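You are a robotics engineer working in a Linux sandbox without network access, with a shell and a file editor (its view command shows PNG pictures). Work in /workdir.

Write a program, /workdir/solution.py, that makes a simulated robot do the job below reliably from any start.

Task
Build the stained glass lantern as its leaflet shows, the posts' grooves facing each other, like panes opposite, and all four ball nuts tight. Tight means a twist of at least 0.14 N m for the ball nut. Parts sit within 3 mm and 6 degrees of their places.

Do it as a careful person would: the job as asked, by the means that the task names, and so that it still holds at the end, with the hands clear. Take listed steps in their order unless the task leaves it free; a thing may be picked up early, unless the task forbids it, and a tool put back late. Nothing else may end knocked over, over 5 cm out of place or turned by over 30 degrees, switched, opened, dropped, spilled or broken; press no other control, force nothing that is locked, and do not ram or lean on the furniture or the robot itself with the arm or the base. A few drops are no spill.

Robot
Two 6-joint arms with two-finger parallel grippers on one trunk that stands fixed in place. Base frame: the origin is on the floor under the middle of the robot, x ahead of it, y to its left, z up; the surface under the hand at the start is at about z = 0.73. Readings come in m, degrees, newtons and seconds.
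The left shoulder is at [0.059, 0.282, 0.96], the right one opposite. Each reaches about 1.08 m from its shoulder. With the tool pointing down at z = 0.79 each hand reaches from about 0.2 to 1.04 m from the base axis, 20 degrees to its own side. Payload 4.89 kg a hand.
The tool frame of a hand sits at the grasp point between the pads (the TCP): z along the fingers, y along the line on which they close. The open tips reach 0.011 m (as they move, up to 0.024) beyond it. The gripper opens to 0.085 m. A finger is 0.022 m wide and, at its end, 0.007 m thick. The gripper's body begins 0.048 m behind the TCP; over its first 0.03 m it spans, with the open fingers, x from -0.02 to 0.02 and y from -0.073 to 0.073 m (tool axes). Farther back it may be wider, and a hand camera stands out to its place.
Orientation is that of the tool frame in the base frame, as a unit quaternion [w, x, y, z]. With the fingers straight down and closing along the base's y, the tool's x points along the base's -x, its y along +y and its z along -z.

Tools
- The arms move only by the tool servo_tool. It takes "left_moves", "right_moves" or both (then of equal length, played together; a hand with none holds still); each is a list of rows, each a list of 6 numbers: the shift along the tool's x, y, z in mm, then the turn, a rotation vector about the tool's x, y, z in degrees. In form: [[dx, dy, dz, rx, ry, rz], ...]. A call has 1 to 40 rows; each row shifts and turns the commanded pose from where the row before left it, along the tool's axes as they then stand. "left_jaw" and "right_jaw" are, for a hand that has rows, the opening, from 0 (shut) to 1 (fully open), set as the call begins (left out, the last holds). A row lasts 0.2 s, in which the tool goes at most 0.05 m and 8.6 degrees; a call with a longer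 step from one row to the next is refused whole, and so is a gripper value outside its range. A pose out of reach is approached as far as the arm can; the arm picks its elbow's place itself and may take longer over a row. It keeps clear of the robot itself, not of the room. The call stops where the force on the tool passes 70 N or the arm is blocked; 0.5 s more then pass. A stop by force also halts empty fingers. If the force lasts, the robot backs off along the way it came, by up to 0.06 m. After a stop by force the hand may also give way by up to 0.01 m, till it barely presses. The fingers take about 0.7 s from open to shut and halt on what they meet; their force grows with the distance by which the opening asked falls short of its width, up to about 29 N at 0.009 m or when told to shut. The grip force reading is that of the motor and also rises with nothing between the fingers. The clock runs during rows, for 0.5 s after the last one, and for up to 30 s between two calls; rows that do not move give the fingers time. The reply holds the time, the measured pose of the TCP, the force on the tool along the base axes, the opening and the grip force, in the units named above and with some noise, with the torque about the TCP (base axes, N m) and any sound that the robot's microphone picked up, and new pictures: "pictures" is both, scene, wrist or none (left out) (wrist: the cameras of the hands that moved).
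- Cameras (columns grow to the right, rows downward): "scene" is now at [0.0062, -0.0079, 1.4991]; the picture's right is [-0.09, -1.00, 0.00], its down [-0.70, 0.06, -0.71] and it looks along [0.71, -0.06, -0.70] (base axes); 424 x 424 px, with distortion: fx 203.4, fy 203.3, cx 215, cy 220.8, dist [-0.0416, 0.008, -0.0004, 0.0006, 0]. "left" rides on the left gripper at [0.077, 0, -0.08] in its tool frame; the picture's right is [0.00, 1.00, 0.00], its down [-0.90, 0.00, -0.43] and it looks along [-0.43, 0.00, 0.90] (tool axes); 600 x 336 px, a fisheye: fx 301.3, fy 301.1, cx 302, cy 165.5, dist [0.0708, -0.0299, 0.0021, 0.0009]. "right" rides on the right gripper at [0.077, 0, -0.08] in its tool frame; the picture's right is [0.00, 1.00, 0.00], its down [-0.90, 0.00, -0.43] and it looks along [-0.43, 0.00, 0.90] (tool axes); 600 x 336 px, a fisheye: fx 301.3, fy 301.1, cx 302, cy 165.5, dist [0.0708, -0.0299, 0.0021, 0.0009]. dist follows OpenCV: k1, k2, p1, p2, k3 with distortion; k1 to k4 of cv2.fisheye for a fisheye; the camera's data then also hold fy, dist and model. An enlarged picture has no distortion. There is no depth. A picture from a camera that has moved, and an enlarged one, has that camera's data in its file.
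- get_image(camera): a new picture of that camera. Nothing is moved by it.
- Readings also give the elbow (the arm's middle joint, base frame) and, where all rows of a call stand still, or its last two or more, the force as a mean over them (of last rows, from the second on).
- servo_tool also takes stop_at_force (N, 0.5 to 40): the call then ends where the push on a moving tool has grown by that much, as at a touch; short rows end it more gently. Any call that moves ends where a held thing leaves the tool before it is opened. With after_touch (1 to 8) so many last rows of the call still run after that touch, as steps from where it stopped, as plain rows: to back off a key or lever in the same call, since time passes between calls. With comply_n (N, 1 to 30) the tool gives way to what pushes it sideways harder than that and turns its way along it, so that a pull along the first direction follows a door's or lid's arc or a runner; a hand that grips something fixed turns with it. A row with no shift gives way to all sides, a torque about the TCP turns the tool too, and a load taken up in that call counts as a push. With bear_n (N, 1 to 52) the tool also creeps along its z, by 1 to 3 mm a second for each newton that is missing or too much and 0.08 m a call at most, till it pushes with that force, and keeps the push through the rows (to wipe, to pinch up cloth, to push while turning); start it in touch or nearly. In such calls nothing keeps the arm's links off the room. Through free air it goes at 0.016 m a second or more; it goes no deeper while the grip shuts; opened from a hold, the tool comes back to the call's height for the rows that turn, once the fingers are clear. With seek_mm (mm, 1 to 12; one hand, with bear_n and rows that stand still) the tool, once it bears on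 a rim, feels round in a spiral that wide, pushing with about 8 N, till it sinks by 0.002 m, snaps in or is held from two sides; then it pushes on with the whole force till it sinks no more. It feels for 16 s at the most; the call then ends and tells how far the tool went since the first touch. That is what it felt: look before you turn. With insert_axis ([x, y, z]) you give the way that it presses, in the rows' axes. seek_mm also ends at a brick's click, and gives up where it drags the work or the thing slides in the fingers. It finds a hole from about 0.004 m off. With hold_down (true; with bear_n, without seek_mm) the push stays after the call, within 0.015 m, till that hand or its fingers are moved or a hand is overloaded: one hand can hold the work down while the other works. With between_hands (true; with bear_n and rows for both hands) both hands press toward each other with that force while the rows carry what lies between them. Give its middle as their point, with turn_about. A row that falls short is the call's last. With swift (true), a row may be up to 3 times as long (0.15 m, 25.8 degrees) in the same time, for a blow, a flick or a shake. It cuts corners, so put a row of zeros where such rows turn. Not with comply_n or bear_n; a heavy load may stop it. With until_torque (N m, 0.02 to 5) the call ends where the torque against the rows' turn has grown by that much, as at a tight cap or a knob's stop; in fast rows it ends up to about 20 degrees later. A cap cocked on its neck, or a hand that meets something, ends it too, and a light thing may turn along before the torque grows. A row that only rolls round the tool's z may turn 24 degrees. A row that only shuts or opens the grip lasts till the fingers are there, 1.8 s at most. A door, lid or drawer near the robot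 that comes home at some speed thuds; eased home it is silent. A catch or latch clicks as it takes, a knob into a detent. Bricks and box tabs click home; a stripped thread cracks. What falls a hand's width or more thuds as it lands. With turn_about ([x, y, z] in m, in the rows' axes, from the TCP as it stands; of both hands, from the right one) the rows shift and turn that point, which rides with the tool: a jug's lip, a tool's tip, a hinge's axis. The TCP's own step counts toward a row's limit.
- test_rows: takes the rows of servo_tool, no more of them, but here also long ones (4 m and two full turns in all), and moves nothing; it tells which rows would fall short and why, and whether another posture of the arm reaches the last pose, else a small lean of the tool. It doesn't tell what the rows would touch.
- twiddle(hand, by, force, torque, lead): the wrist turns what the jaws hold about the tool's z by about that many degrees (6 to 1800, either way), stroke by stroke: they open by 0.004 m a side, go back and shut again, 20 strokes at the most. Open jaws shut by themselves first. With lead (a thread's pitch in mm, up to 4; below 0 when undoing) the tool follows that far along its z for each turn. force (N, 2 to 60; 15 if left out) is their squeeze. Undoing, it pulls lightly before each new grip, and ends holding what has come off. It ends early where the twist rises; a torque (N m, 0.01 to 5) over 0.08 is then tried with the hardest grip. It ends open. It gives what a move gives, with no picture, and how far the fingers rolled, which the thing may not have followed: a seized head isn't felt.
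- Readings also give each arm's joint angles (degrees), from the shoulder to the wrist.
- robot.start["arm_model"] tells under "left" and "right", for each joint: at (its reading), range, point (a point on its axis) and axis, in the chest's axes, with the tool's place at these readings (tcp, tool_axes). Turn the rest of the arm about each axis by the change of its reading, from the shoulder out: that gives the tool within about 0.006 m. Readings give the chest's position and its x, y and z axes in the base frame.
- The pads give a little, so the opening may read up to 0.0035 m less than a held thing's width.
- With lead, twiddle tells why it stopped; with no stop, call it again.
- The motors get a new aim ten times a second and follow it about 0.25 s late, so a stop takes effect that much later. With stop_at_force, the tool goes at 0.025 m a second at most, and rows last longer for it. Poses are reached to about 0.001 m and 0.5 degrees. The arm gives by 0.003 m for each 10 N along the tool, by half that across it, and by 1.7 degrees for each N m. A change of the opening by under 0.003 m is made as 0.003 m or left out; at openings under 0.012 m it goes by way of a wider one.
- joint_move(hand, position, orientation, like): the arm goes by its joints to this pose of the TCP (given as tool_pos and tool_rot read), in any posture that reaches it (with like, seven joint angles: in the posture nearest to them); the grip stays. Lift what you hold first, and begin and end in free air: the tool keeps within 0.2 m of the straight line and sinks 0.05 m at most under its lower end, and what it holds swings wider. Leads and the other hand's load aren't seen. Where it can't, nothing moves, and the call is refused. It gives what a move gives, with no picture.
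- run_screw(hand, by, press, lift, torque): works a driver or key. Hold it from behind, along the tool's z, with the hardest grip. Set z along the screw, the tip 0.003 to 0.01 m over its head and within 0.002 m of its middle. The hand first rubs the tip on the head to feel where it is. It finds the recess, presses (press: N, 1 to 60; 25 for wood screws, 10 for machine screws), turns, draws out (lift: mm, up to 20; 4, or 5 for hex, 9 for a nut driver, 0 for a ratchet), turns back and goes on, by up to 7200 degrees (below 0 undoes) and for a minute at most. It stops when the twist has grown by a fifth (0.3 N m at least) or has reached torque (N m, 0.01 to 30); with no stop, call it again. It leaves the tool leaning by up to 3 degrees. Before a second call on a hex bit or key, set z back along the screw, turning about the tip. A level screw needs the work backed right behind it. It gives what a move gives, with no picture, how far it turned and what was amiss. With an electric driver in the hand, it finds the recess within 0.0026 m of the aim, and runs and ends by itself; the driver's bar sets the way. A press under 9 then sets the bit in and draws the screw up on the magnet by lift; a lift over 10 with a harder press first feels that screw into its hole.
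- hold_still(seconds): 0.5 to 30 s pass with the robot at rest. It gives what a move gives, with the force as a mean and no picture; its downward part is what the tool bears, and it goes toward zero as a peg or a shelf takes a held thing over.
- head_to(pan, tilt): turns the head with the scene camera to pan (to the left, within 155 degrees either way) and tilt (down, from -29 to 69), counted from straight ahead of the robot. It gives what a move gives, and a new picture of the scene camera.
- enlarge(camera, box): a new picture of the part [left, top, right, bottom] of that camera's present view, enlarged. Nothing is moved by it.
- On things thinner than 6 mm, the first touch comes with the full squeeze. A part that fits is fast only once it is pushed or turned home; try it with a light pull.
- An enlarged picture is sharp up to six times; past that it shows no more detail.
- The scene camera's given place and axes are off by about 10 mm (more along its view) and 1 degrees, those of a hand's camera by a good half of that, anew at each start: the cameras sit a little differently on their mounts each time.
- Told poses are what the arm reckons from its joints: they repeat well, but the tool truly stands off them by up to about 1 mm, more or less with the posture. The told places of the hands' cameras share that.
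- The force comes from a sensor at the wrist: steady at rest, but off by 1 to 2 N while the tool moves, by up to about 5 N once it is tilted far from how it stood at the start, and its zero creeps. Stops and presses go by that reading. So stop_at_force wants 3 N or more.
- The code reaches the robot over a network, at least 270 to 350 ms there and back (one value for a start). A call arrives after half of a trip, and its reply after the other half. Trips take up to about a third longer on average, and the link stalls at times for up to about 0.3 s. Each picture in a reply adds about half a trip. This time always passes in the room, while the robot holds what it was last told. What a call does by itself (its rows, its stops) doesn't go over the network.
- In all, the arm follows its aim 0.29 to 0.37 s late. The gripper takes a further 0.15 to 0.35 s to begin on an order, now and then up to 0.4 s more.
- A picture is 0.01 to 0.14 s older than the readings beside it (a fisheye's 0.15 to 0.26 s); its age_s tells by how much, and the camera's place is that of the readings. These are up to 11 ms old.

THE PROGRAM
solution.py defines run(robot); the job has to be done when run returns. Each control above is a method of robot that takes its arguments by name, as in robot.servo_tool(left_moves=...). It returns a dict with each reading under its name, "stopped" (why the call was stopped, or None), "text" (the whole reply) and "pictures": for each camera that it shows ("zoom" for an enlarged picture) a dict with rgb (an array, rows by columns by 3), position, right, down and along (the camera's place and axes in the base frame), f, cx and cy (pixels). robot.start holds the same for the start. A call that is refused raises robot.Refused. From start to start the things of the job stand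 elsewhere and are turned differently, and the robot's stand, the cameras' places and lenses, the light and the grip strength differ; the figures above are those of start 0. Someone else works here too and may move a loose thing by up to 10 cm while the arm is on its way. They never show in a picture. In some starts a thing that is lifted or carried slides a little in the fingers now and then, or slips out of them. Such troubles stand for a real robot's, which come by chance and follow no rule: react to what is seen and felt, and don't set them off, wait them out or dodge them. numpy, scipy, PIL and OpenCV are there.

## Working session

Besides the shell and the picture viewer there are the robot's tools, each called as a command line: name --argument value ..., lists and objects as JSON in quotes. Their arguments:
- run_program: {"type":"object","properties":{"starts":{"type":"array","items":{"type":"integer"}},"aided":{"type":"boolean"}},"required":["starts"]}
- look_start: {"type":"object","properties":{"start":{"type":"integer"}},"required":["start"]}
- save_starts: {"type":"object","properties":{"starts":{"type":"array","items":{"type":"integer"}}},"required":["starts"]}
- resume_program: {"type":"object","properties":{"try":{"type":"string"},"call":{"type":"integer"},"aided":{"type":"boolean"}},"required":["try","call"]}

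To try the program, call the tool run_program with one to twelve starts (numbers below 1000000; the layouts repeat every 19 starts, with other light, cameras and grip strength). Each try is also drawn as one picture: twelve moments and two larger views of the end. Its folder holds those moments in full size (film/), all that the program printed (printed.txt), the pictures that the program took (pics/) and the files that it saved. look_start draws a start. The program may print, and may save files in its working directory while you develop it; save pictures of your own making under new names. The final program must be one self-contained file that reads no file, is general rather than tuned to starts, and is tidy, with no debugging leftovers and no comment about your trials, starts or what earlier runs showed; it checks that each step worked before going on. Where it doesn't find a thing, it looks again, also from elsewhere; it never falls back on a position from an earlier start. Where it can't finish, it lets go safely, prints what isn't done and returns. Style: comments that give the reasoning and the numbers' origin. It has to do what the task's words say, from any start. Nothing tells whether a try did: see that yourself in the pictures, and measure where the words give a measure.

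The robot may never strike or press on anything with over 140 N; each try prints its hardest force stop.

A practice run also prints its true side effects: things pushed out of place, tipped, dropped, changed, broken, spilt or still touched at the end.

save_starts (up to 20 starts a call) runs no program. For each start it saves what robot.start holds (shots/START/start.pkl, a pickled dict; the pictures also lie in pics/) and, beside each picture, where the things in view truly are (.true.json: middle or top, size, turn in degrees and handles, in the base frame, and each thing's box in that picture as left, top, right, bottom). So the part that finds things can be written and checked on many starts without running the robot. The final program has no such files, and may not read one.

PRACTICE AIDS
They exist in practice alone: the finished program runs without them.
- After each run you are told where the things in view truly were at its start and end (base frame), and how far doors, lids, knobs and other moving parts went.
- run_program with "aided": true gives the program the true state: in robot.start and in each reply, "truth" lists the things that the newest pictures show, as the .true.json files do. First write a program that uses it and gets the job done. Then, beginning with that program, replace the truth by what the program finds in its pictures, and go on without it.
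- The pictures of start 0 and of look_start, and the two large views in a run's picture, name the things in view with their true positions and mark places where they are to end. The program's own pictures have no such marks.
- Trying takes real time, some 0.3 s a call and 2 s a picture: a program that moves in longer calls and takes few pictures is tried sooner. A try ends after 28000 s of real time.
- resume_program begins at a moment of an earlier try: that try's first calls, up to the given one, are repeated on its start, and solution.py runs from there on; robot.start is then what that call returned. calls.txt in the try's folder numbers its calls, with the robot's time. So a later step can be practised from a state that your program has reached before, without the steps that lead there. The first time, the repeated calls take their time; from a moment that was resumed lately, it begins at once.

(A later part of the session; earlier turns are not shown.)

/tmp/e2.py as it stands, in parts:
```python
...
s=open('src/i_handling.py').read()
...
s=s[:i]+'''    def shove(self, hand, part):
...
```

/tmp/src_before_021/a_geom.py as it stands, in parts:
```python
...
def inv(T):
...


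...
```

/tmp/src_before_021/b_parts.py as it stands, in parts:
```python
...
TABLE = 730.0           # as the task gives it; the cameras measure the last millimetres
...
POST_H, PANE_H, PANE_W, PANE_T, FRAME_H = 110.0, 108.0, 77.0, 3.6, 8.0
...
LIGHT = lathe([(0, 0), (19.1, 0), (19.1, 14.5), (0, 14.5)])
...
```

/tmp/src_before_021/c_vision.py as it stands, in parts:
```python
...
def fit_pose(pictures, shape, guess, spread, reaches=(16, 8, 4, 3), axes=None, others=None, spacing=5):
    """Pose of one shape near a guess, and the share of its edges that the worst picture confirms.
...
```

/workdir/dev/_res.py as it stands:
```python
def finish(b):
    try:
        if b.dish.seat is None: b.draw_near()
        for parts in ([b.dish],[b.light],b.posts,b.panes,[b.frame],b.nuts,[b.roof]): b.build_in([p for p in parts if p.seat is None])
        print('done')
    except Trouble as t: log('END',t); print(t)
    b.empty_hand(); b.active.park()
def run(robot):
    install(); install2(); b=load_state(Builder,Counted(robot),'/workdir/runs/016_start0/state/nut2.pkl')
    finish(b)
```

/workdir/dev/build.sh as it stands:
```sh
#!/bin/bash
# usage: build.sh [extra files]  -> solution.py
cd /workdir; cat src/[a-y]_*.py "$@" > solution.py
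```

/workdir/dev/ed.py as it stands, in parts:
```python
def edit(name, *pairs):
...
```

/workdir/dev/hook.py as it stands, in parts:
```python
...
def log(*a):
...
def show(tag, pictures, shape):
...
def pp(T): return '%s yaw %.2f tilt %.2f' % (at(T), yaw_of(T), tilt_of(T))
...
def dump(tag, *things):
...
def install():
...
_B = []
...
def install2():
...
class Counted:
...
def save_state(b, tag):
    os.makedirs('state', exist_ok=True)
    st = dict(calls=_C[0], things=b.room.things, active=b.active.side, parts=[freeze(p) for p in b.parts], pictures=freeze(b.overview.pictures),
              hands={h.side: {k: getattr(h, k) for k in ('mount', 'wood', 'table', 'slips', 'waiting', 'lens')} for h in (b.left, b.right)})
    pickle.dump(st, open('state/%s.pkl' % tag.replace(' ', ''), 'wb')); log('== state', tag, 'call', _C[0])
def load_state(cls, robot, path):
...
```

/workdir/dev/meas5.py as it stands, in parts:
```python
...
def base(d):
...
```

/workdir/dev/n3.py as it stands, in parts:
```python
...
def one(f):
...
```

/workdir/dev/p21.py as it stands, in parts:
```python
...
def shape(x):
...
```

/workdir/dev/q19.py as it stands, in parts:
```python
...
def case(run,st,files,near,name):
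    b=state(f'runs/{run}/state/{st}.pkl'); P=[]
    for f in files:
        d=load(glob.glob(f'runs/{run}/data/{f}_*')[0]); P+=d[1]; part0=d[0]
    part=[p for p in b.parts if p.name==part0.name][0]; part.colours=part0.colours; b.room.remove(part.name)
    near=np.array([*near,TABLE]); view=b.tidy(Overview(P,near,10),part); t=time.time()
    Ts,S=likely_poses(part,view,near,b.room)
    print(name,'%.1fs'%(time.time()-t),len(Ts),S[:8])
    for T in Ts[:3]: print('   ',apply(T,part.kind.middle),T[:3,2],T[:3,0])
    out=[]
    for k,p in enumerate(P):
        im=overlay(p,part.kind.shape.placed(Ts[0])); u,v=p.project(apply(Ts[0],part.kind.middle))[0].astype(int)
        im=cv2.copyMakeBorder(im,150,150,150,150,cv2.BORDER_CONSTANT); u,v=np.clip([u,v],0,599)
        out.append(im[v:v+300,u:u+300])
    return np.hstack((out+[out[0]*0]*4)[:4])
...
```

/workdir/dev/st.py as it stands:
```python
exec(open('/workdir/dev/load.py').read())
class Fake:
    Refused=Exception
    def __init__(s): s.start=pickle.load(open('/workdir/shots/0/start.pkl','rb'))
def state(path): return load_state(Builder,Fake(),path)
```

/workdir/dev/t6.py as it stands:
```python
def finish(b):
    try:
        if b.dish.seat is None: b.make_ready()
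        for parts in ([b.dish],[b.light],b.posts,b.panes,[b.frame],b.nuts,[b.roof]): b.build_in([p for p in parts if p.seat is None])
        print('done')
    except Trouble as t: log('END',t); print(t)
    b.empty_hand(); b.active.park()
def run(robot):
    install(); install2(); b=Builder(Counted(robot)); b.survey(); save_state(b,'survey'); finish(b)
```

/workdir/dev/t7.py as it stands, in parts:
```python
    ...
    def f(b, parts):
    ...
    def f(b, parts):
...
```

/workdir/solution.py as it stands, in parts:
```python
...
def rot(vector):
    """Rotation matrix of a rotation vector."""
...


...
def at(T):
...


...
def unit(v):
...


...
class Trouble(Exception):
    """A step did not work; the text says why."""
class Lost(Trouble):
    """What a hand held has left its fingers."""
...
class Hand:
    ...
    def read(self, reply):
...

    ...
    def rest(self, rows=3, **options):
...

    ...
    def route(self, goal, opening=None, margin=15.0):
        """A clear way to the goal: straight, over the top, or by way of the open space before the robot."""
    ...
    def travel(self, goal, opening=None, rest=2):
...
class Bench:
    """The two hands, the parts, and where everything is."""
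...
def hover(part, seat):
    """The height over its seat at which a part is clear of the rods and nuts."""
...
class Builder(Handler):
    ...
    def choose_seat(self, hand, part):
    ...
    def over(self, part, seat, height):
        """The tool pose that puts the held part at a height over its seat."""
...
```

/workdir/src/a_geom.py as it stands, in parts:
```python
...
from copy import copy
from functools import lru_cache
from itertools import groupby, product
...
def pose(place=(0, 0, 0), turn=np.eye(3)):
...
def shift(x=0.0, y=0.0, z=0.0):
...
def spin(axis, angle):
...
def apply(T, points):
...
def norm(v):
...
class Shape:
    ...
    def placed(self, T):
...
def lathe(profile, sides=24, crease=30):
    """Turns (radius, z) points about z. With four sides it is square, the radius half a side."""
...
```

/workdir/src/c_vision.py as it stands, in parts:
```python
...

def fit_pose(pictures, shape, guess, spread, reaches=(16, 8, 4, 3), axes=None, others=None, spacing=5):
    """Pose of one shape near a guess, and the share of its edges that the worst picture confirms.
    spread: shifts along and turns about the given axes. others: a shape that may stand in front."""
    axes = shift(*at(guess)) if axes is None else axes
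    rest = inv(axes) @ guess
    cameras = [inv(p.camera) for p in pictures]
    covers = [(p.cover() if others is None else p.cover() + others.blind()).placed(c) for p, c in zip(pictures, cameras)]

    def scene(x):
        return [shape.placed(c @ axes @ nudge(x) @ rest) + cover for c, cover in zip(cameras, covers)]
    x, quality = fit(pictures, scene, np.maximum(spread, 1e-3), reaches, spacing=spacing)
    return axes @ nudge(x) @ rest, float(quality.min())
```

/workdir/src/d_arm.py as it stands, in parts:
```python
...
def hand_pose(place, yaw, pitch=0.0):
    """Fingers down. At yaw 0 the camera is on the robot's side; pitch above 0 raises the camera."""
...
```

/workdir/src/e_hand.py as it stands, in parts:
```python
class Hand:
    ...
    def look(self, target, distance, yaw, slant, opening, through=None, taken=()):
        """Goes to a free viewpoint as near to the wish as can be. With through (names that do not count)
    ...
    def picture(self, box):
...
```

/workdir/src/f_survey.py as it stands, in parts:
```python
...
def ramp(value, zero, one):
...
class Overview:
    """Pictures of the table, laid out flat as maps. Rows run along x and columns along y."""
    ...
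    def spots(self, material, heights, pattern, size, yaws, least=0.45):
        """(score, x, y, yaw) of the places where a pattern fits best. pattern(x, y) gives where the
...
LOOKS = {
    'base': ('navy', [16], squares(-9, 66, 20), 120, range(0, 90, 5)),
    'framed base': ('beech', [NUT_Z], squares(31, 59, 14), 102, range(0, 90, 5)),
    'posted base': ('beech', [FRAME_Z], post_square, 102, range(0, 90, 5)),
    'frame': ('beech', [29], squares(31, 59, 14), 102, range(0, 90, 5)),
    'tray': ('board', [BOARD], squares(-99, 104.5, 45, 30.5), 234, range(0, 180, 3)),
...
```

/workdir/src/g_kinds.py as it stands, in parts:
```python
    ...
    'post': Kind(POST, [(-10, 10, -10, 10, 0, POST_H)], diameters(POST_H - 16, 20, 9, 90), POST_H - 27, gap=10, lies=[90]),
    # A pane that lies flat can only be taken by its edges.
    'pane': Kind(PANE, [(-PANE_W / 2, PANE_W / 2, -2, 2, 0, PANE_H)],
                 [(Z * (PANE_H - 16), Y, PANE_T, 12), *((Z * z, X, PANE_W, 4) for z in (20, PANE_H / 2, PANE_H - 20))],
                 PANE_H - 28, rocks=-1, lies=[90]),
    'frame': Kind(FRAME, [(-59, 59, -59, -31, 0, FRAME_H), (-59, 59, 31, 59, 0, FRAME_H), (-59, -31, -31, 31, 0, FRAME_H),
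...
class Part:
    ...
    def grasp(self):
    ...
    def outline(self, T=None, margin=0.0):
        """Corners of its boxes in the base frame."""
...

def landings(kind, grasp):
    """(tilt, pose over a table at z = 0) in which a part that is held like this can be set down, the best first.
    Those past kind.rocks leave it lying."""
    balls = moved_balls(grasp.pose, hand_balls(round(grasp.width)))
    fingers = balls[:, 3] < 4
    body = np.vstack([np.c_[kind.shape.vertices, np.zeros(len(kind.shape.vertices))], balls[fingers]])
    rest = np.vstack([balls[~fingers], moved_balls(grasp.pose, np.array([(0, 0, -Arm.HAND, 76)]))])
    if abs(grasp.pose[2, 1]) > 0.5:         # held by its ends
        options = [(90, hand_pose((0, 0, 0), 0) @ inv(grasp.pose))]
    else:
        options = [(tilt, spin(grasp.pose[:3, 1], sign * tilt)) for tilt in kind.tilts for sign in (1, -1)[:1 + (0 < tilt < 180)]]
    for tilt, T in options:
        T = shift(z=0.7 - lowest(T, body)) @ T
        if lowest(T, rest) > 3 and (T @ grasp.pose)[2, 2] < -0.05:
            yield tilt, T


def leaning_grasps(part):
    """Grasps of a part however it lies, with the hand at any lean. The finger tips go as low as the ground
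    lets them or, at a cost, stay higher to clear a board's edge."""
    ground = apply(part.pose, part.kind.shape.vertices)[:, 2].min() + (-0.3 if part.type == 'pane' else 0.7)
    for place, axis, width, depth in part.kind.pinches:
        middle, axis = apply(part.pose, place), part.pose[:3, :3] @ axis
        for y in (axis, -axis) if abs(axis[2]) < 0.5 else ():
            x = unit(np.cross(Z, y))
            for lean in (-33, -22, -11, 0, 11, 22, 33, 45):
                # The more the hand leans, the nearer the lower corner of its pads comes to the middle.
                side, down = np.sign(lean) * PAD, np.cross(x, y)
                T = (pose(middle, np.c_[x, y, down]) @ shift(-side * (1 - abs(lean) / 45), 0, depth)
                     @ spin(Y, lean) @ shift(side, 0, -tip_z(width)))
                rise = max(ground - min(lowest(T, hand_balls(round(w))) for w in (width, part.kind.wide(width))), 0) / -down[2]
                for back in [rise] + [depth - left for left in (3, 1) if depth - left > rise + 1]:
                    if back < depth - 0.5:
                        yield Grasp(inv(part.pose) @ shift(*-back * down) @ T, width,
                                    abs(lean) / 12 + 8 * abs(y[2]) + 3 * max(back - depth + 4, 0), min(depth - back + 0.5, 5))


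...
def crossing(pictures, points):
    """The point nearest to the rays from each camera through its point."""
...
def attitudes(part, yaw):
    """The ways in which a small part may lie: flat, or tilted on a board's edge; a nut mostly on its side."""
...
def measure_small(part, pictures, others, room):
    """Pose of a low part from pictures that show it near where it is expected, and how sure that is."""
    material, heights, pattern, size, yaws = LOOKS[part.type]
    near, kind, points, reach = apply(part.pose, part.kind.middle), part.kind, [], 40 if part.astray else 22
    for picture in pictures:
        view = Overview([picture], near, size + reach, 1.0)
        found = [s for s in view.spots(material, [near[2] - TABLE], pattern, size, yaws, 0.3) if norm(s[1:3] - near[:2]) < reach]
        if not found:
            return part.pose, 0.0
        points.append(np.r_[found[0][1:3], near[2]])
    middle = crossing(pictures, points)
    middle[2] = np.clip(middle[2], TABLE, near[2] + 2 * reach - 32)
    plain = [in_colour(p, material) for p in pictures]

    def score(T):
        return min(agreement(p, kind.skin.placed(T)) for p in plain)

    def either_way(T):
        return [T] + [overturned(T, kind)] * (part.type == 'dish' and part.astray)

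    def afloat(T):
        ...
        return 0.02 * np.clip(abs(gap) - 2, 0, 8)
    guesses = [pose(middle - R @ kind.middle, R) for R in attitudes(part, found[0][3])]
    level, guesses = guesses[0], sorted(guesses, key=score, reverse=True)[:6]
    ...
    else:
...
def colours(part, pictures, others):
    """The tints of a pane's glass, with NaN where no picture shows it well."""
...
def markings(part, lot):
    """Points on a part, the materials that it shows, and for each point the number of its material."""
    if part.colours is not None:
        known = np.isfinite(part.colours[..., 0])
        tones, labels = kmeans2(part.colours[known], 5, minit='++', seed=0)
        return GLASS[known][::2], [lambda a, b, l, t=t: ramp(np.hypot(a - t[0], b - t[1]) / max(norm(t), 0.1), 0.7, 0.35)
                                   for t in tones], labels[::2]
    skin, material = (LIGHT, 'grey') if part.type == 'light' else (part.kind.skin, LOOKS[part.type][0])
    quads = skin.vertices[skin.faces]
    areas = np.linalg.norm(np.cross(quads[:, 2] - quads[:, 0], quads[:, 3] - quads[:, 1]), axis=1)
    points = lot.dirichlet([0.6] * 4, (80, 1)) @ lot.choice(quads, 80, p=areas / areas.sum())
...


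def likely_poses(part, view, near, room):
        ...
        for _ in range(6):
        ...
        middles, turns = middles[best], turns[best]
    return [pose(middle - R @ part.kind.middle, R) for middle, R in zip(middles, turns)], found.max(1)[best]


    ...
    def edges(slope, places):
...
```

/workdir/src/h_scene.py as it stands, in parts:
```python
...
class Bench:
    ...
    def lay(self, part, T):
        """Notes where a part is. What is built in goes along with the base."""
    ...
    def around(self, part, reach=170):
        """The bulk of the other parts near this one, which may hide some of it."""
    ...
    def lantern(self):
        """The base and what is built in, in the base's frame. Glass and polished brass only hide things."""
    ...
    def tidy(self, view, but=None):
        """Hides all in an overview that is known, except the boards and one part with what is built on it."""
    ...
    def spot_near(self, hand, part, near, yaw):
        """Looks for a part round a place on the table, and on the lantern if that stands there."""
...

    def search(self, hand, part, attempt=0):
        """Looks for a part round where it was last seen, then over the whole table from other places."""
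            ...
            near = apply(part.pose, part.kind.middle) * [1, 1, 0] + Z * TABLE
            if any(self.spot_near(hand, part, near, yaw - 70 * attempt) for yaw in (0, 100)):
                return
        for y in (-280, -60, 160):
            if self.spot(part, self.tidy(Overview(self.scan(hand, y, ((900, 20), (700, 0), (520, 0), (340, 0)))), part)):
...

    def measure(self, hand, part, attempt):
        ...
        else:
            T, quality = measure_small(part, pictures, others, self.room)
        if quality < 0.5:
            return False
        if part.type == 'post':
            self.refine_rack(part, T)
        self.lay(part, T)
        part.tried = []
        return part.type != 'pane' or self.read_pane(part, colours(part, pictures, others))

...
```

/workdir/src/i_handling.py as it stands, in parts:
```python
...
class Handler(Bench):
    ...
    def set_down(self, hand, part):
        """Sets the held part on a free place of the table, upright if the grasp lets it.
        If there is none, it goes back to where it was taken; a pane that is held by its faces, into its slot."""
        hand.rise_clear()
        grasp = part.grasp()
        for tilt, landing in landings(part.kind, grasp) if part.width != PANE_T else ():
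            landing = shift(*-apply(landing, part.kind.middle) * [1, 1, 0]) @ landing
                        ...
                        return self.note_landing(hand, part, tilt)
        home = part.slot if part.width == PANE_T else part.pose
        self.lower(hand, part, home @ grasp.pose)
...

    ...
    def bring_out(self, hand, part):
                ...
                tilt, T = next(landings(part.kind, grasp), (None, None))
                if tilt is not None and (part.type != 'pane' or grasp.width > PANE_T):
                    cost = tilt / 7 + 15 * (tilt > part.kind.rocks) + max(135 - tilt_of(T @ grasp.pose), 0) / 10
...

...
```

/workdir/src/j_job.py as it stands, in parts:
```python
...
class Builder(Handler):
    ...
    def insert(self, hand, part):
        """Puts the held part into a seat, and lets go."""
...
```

View /workdir/view/m.jpg

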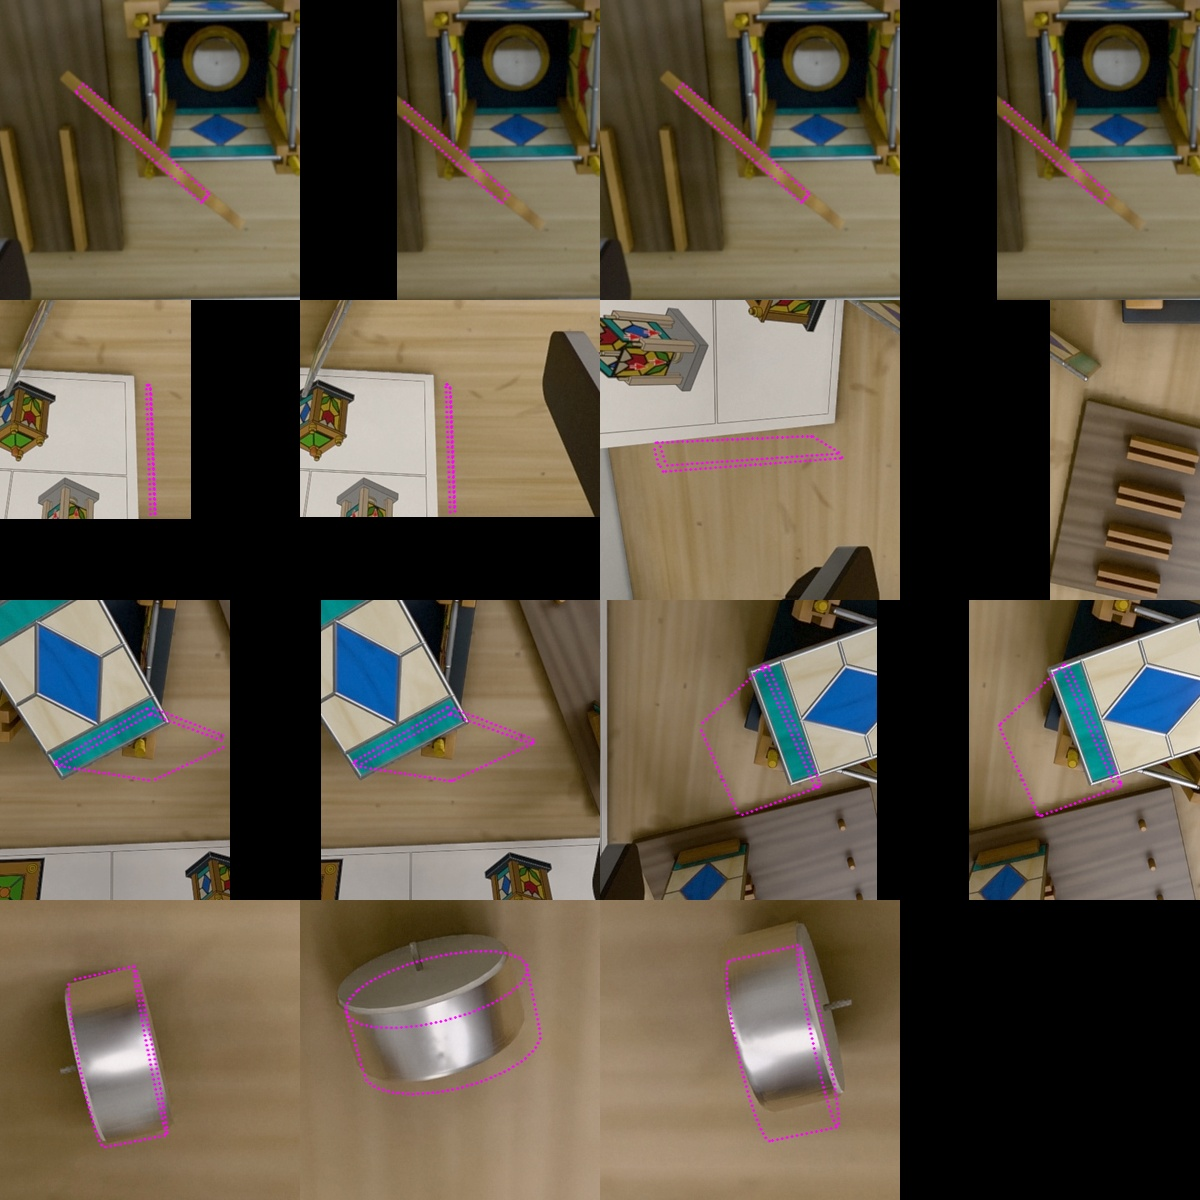

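```bash
cd /workdir; cat > /tmp/e.py <<'EOF'
import sys; sys.path.insert(0,'dev'); from ed import edit
edit('c', 'axes=None, others=None, spacing=5):\n    """Pose of one shape near a guess, and the share of its edges that the worst picture confirms.',
 'axes=None, others=None, spacing=5, spare=0):\n    """Pose of one shape near a guess, and the share of its edges that all but spare pictures confirm.',
 'float(quality.min())', 'float(np.sort(quality)[spare])')
edit('g', '''    if part.colours is not None:
        known = np.isfinite(part.colours[..., 0])
        tones, labels = kmeans2(part.colours[known], 5, minit='++', seed=0)
        return GLASS[known][::2], [lambda a, b, l, t=t: ramp(np.hypot(a - t[0], b - t[1]) / max(norm(t), 0.1), 0.7, 0.35)
                                   for t in tones], labels[::2]
    skin, material = (LIGHT, 'grey') if part.type == 'light' else (part.kind.skin, LOOKS[part.type][0])
''', '''    if part.colours is not None:
        strong = np.nan_to_num(np.linalg.norm(part.colours, axis=2)) > 0.35       # ivory is too much like the table
        tones, labels = kmeans2(part.colours[strong], 4, minit='++', seed=0)
        return GLASS[strong], [lambda a, b, l, t=t: ramp(np.hypot(a - t[0], b - t[1]) / norm(t), 0.7, 0.35) for t in tones], labels
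    skin, material = part.kind.skin, LOOKS[part.type][0]
    if part.type == 'light':        # on its side it shows its tin
        skin, material = skin + lathe([(19.1, 0), (19.1, 14.5)]), 'grey'
''',
'''    # A pane that lies flat can only be taken by its edges.
''', '''    # A pane that lies flat can only be taken by its edges; one that stands on a long edge, only by its faces.
''',
'''                 [(Z * (PANE_H - 16), Y, PANE_T, 12), *((Z * z, X, PANE_W, 4) for z in (20, PANE_H / 2, PANE_H - 20))],
''', '''                 [(np.array([x, 0, z]), Y, PANE_T, 12) for x, z in ((0, PANE_H - 16), (0, 16), (-22, PANE_H / 2), (22, PANE_H / 2))]
                 + [(Z * z, X, PANE_W, 4) for z in (20, PANE_H / 2, PANE_H - 20)],
''',
'''def landings(kind, grasp):''', '''def by_its_top(grasp):
    """Whether this is how a pane is held to be built in."""
    return grasp.width == PANE_T and grasp.pose[2, 2] < -0.7


def landings(kind, grasp):''',
'''    if abs(grasp.pose[2, 1]) > 0.5:         # held by its ends
''', '''    if grasp.width == PANE_T:               # leaned over so far, a pane falls flat
        options = [(90, spin(X, 50) @ hand_pose((0, 0, 0), 0) @ inv(grasp.pose))] * int(not by_its_top(grasp))
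    elif abs(grasp.pose[2, 1]) > 0.5:       # held by its ends
''',
'''        for y in (axis, -axis) if abs(axis[2]) < 0.5 else ():
''', '''        deep = width == PANE_T and middle[2] < apply(part.pose, part.kind.middle)[2] + 12
        for y in (axis, -axis) if abs(axis[2]) < (0.7 if width == PANE_T else 0.5) and not deep else ():
''',
("    for picture in pictures:\n        view = Overview([picture], near", "    middle[2] = np.clip"), '''    for picture in pictures:
        view = Overview([picture], near, size + reach, 1.0)
        found = [s for s in view.spots(material, [near[2] - TABLE], pattern, size, yaws, 0.3) if norm(s[1:3] - near[:2]) < reach]
        if not found:
            return part.pose, 0.0
        spots.append(found[:3])

    def doubt(pair):
        """Where two alike lie side by side, both pictures have to mean the same one."""
        return 0.1 * norm(np.subtract(*pair)[1:3]) + sum(0.02 * norm(s[1:3] - near[:2]) - s[0] for s in pair)
    pair = min(product(*spots), key=doubt)
    middle = crossing(pictures, [np.r_[s[1:3], near[2]] for s in pair])
''', "near, kind, points, reach = apply", "near, kind, spots, reach = apply", "attitudes(part, found[0][3])]", "attitudes(part, pair[1][3])]",
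"    return [pose(middle - R @ part.kind.middle, R) for middle, R in zip(middles, turns)], found.max(1)[best]\n",
"    return [(pose(middle - R @ part.kind.middle, R), share) for middle, R, share in zip(middles, turns, found.max(1)[best])]\n")
edit('i', "if tilt is not None and (part.type != 'pane' or grasp.width > PANE_T):", "if tilt is not None:",
"a pane that is held by its faces, into its slot.", "a pane that is held by its top, into its slot.",
"landings(part.kind, grasp) if part.width != PANE_T else ():", "landings(part.kind, grasp):",
"home = part.slot if part.width == PANE_T else part.pose", "home = part.slot if by_its_top(grasp) else part.pose")
edit('h', '''    def search(self, hand, part, attempt=0):''', '''    def spot_leaning(self, hand, part, near):
        """Looks round a place from four sides for a part that leans or hangs on something."""
        pictures = []
        for yaw in range(0, 360, 90):
            with suppress(Blind):
                hand.look(near + 60 * Z, 360, yaw, 30, 85, taken=[p.camera for p in pictures])
                pictures.append(hand.picture([132, 0, 468, 336]))
        if len(pictures) < 3:
            return False
        fits, others = [], self.around(part, 300) + self.lantern().placed(self.base.pose)
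        for T, share in likely_poses(part, self.tidy(Overview(pictures, near, 10), part), near, self.room):
            middle = apply(T, part.kind.middle)
            if len(fits) < 8 and share > 0.45 and all(np.abs(part.outline(T) - part.outline(f[2])).max() > 8 for f in fits):
                fits.append((*fit_pose(pictures, part.kind.shape, T, [4] * 6, (16, 8, 4, 3), shift(*middle), others, spare=1), T, share))
        T, quality, _, _ = max(fits, key=lambda f: f[1] + f[3], default=(None, 0, None, 0))
        log(' leaning', part.name, [('%.2f %.2f' % (f[1], f[3])) for f in fits], quality and pp(T))
        if quality > 0.5:
            self.lay(part, T)
        return quality > 0.5

    def search(self, hand, part, attempt=0):''',
('''            if any(self.spot_near(hand, part, near, yaw - 70''', "        for y in (-280"), '''            looks = [partial(self.spot_near, hand, part, near, yaw - 70 * attempt) for yaw in (0, 100)]
            if part is not self.base:
                looks.insert(0 if attempt == 1 else 2, partial(self.spot_leaning, hand, part, near))
            if any(look() for look in looks):
                return
''',
'''            T, quality = measure_small(part, pictures, others, self.room)
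''', '''            T, quality = measure_small(part, pictures, others, self.room)
        if part.astray and part is not self.base and quality < 0.7:         # it may lie as oddly as it was spotted
            odd = fit_pose(pictures, part.kind.shape, part.pose, [2] * 6, (16, 8, 4, 3), shift(*apply(part.pose, part.kind.middle)),
                           others + self.lantern().placed(self.base.pose))
            log(' odd', pp(odd[0]), '%.2f' % odd[1])
            T, quality = odd if odd[1] > max(quality + 0.1, 0.6) else (T, quality)
''')
edit('a', 'import lru_cache', 'import lru_cache, partial')
EOF
python /tmp/e.py; cat >> dev/hook.py <<'EOF'
_lp0 = likely_poses
def likely_poses(part, view, near, room):
    dump('lean_' + part.name, part, view.pictures, near, room.things, _B[0].lantern().placed(_B[0].base.pose) + _B[0].around(part, 300)) if _B else None
    R = _lp0(part, view, near, room)
    if _B and R: show('lean_' + part.name, view.pictures, part.kind.shape.placed(R[0][0]))
    return R
EOF
cat dev/res.sh; grep '== state' runs/026_start9{3,4,6}/log.txt | cut -d: -f2 | tr '\n' ';' | sed 's/== state//g'
```

```text
#!/bin/bash
# usage: res.sh run_folder state_tag [extra code]  -> builds a resuming solution.py, prints the call number
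cd /workdir
{ sed '/^def run/,$d' dev/t6.py; echo "def run(robot):"; echo "    install(); install2(); b=load_state(Builder,Counted(robot),'/workdir/runs/$1/state/$2.pkl')"; [ -n "$3" ] && echo "    $3"; echo "    finish(b)"; } > dev/_res.py
dev/build.sh dev/hook.py dev/_res.py
python3 -c "import pickle; print('call', pickle.load(open('runs/$1/state/$2.pkl','rb'))['calls'])"
 survey call 45; dish call 97; light call 130; post 1 call 168; post 2 call 213; post 3 call 254; post 4 call 298; pane 1 call 359; pane 2 call 389; pane 3 call 432; pane 4 call 482; frame call 509; nut 1 call 587; nut 2 call 677; nut 3 call 738; nut 4 call 805; roof call 835; survey call 45; dish call 94; light call 119; post 1 call 157; post 2 call 202; post 3 call 241; post 4 call 281; pane 1 call 329; pane 2 call 359; pane 3 call 399; pane 4 call 437; frame call 473; nut 1 call 508; nut 2 call 584; nut 3 call 647; nut 4 call 711; roof call 749; survey call 45; dish call 110; light call 142; post 1 call 184; post 2 call 227; post 3 call 269; post 4 call 314; pane 1 call 373; pane 2 call 411; pane 3 call 442; pane 4 call 474; frame call 505; nut 1 call 562; nut 2 call 626; nut 3 call 679; nut 4 call 767; roof call 796;
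```

```bash
cd /workdir; cat > /tmp/e.py <<'EOF'
import sys; sys.path.insert(0,'dev'); from ed import edit
edit('h', "        if part.astray and part is not self.base and quality < 0.7:         # it may lie as oddly as it was spotted\n", "        if part.leans and quality < 0.7:\n",
"        part.astray, part.lost = True, False\n        if part.pose is not None:", "        part.astray, part.lost, part.leans = True, False, False\n        if part.pose is not None:",
'''            self.lay(part, T)
        return quality > 0.5

    def search''', '''            self.lay(part, T)
            part.leans = True
        return part.leans

    def search''')
edit('g', "        self.tried = [] ", "        self.leans = False      # it was spotted in a pose that may be none of the usual ones\n        self.tried = [] ")
EOF
python /tmp/e.py; cat > dev/t8.py <<'EOF'

_run = run
def run(robot):
    install(); install2(); S = int(os.getcwd().split('_start')[-1]); lot = np.random.default_rng(S)
    s0 = Bench.survey
    def survey(b): s0(b); save_state(b, 'survey')
    Bench.survey = survey
    l0, b0, done = Builder.line_up, Builder.build_in, set()
    def line_up(b, hand, part):
        if part.name in DROPS[S % len(DROPS)] and part.name not in done:
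            done.add(part.name); seat = b.choose_seat(hand, part); goal = b.over(part, seat, hover(part, seat))
            for _ in range(20):
                way = unit(at(hand.pose) * [1, 1, 0] - at(goal) * [1, 1, 0]); way = rot(Z * lot.uniform(-50, 50)) @ way * lot.uniform(15, 75)
                T = shift(*way + Z * lot.uniform(0, 25)) @ goal @ spin(Z, lot.uniform(-40, 40))
                if hand.route(T): break
            hand.travel(T); log('EXPERIMENT drop', part.name, pp(hand.pose @ part.held))
            hand.rest(opening=part.width + 12); hand.rest(opening=0); raise Lost('dropped for a test')
        return l0(b, hand, part)
    def build_in(b, parts):
        if parts[0].type == 'nut' and 'roof' not in DROPS[S % len(DROPS)]: raise Trouble('experiment over')
        b0(b, parts)
    Builder.line_up, Builder.build_in = line_up, build_in
    _run(Counted(robot))
DROPS = [('pane 4', 'frame', 'post 4'), ('pane 2', 'frame', 'light'), ('pane 3', 'frame', 'dish'), ('pane 1', 'frame', 'post 2')]
EOF
dev/build.sh dev/hook.py dev/t8.py; python -c "import ast;ast.parse(open('solution.py').read())"; sed -i 's/Ts,S=likely_poses(part,view,near,b.room)/Ts,S=zip(*likely_poses(part,view,near,b.room)); S=np.array(S)/' dev/q19.py; sed -i 's/^_lp0 = likely_poses/_lp0 = likely_poses/' dev/hook.py; python dev/q19.py | grep -A1 's [0-9]'
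```

```text
frame 1.5s 29 [0.79 0.79 0.78 0.78 0.77 0.77 0.77 0.76]
    [775.36 -73.05 783.43] [ 0.66 -0.65  0.36] [-0.57 -0.76 -0.33]
--
pane75 2.4s 29 [0.38 0.37 0.37 0.37 0.37 0.37 0.37 0.36]
    [551.25 -47.31 818.61] [-0.41 -0.36 -0.84] [ 0.23 -0.93  0.28]
--
pane72 2.2s 30 [0.77 0.76 0.76 0.76 0.76 0.76 0.76 0.76]
    [762.65 -16.45 870.41] [ 0.92  0.38 -0.04] [-0.33  0.74 -0.59]
--
light 1.3s 30 [0.74 0.74 0.74 0.74 0.74 0.74 0.74 0.74]
    [437.41 -49.74 750.5 ] [0.32 0.94 0.1 ] [-0.2  -0.04  0.98]
```

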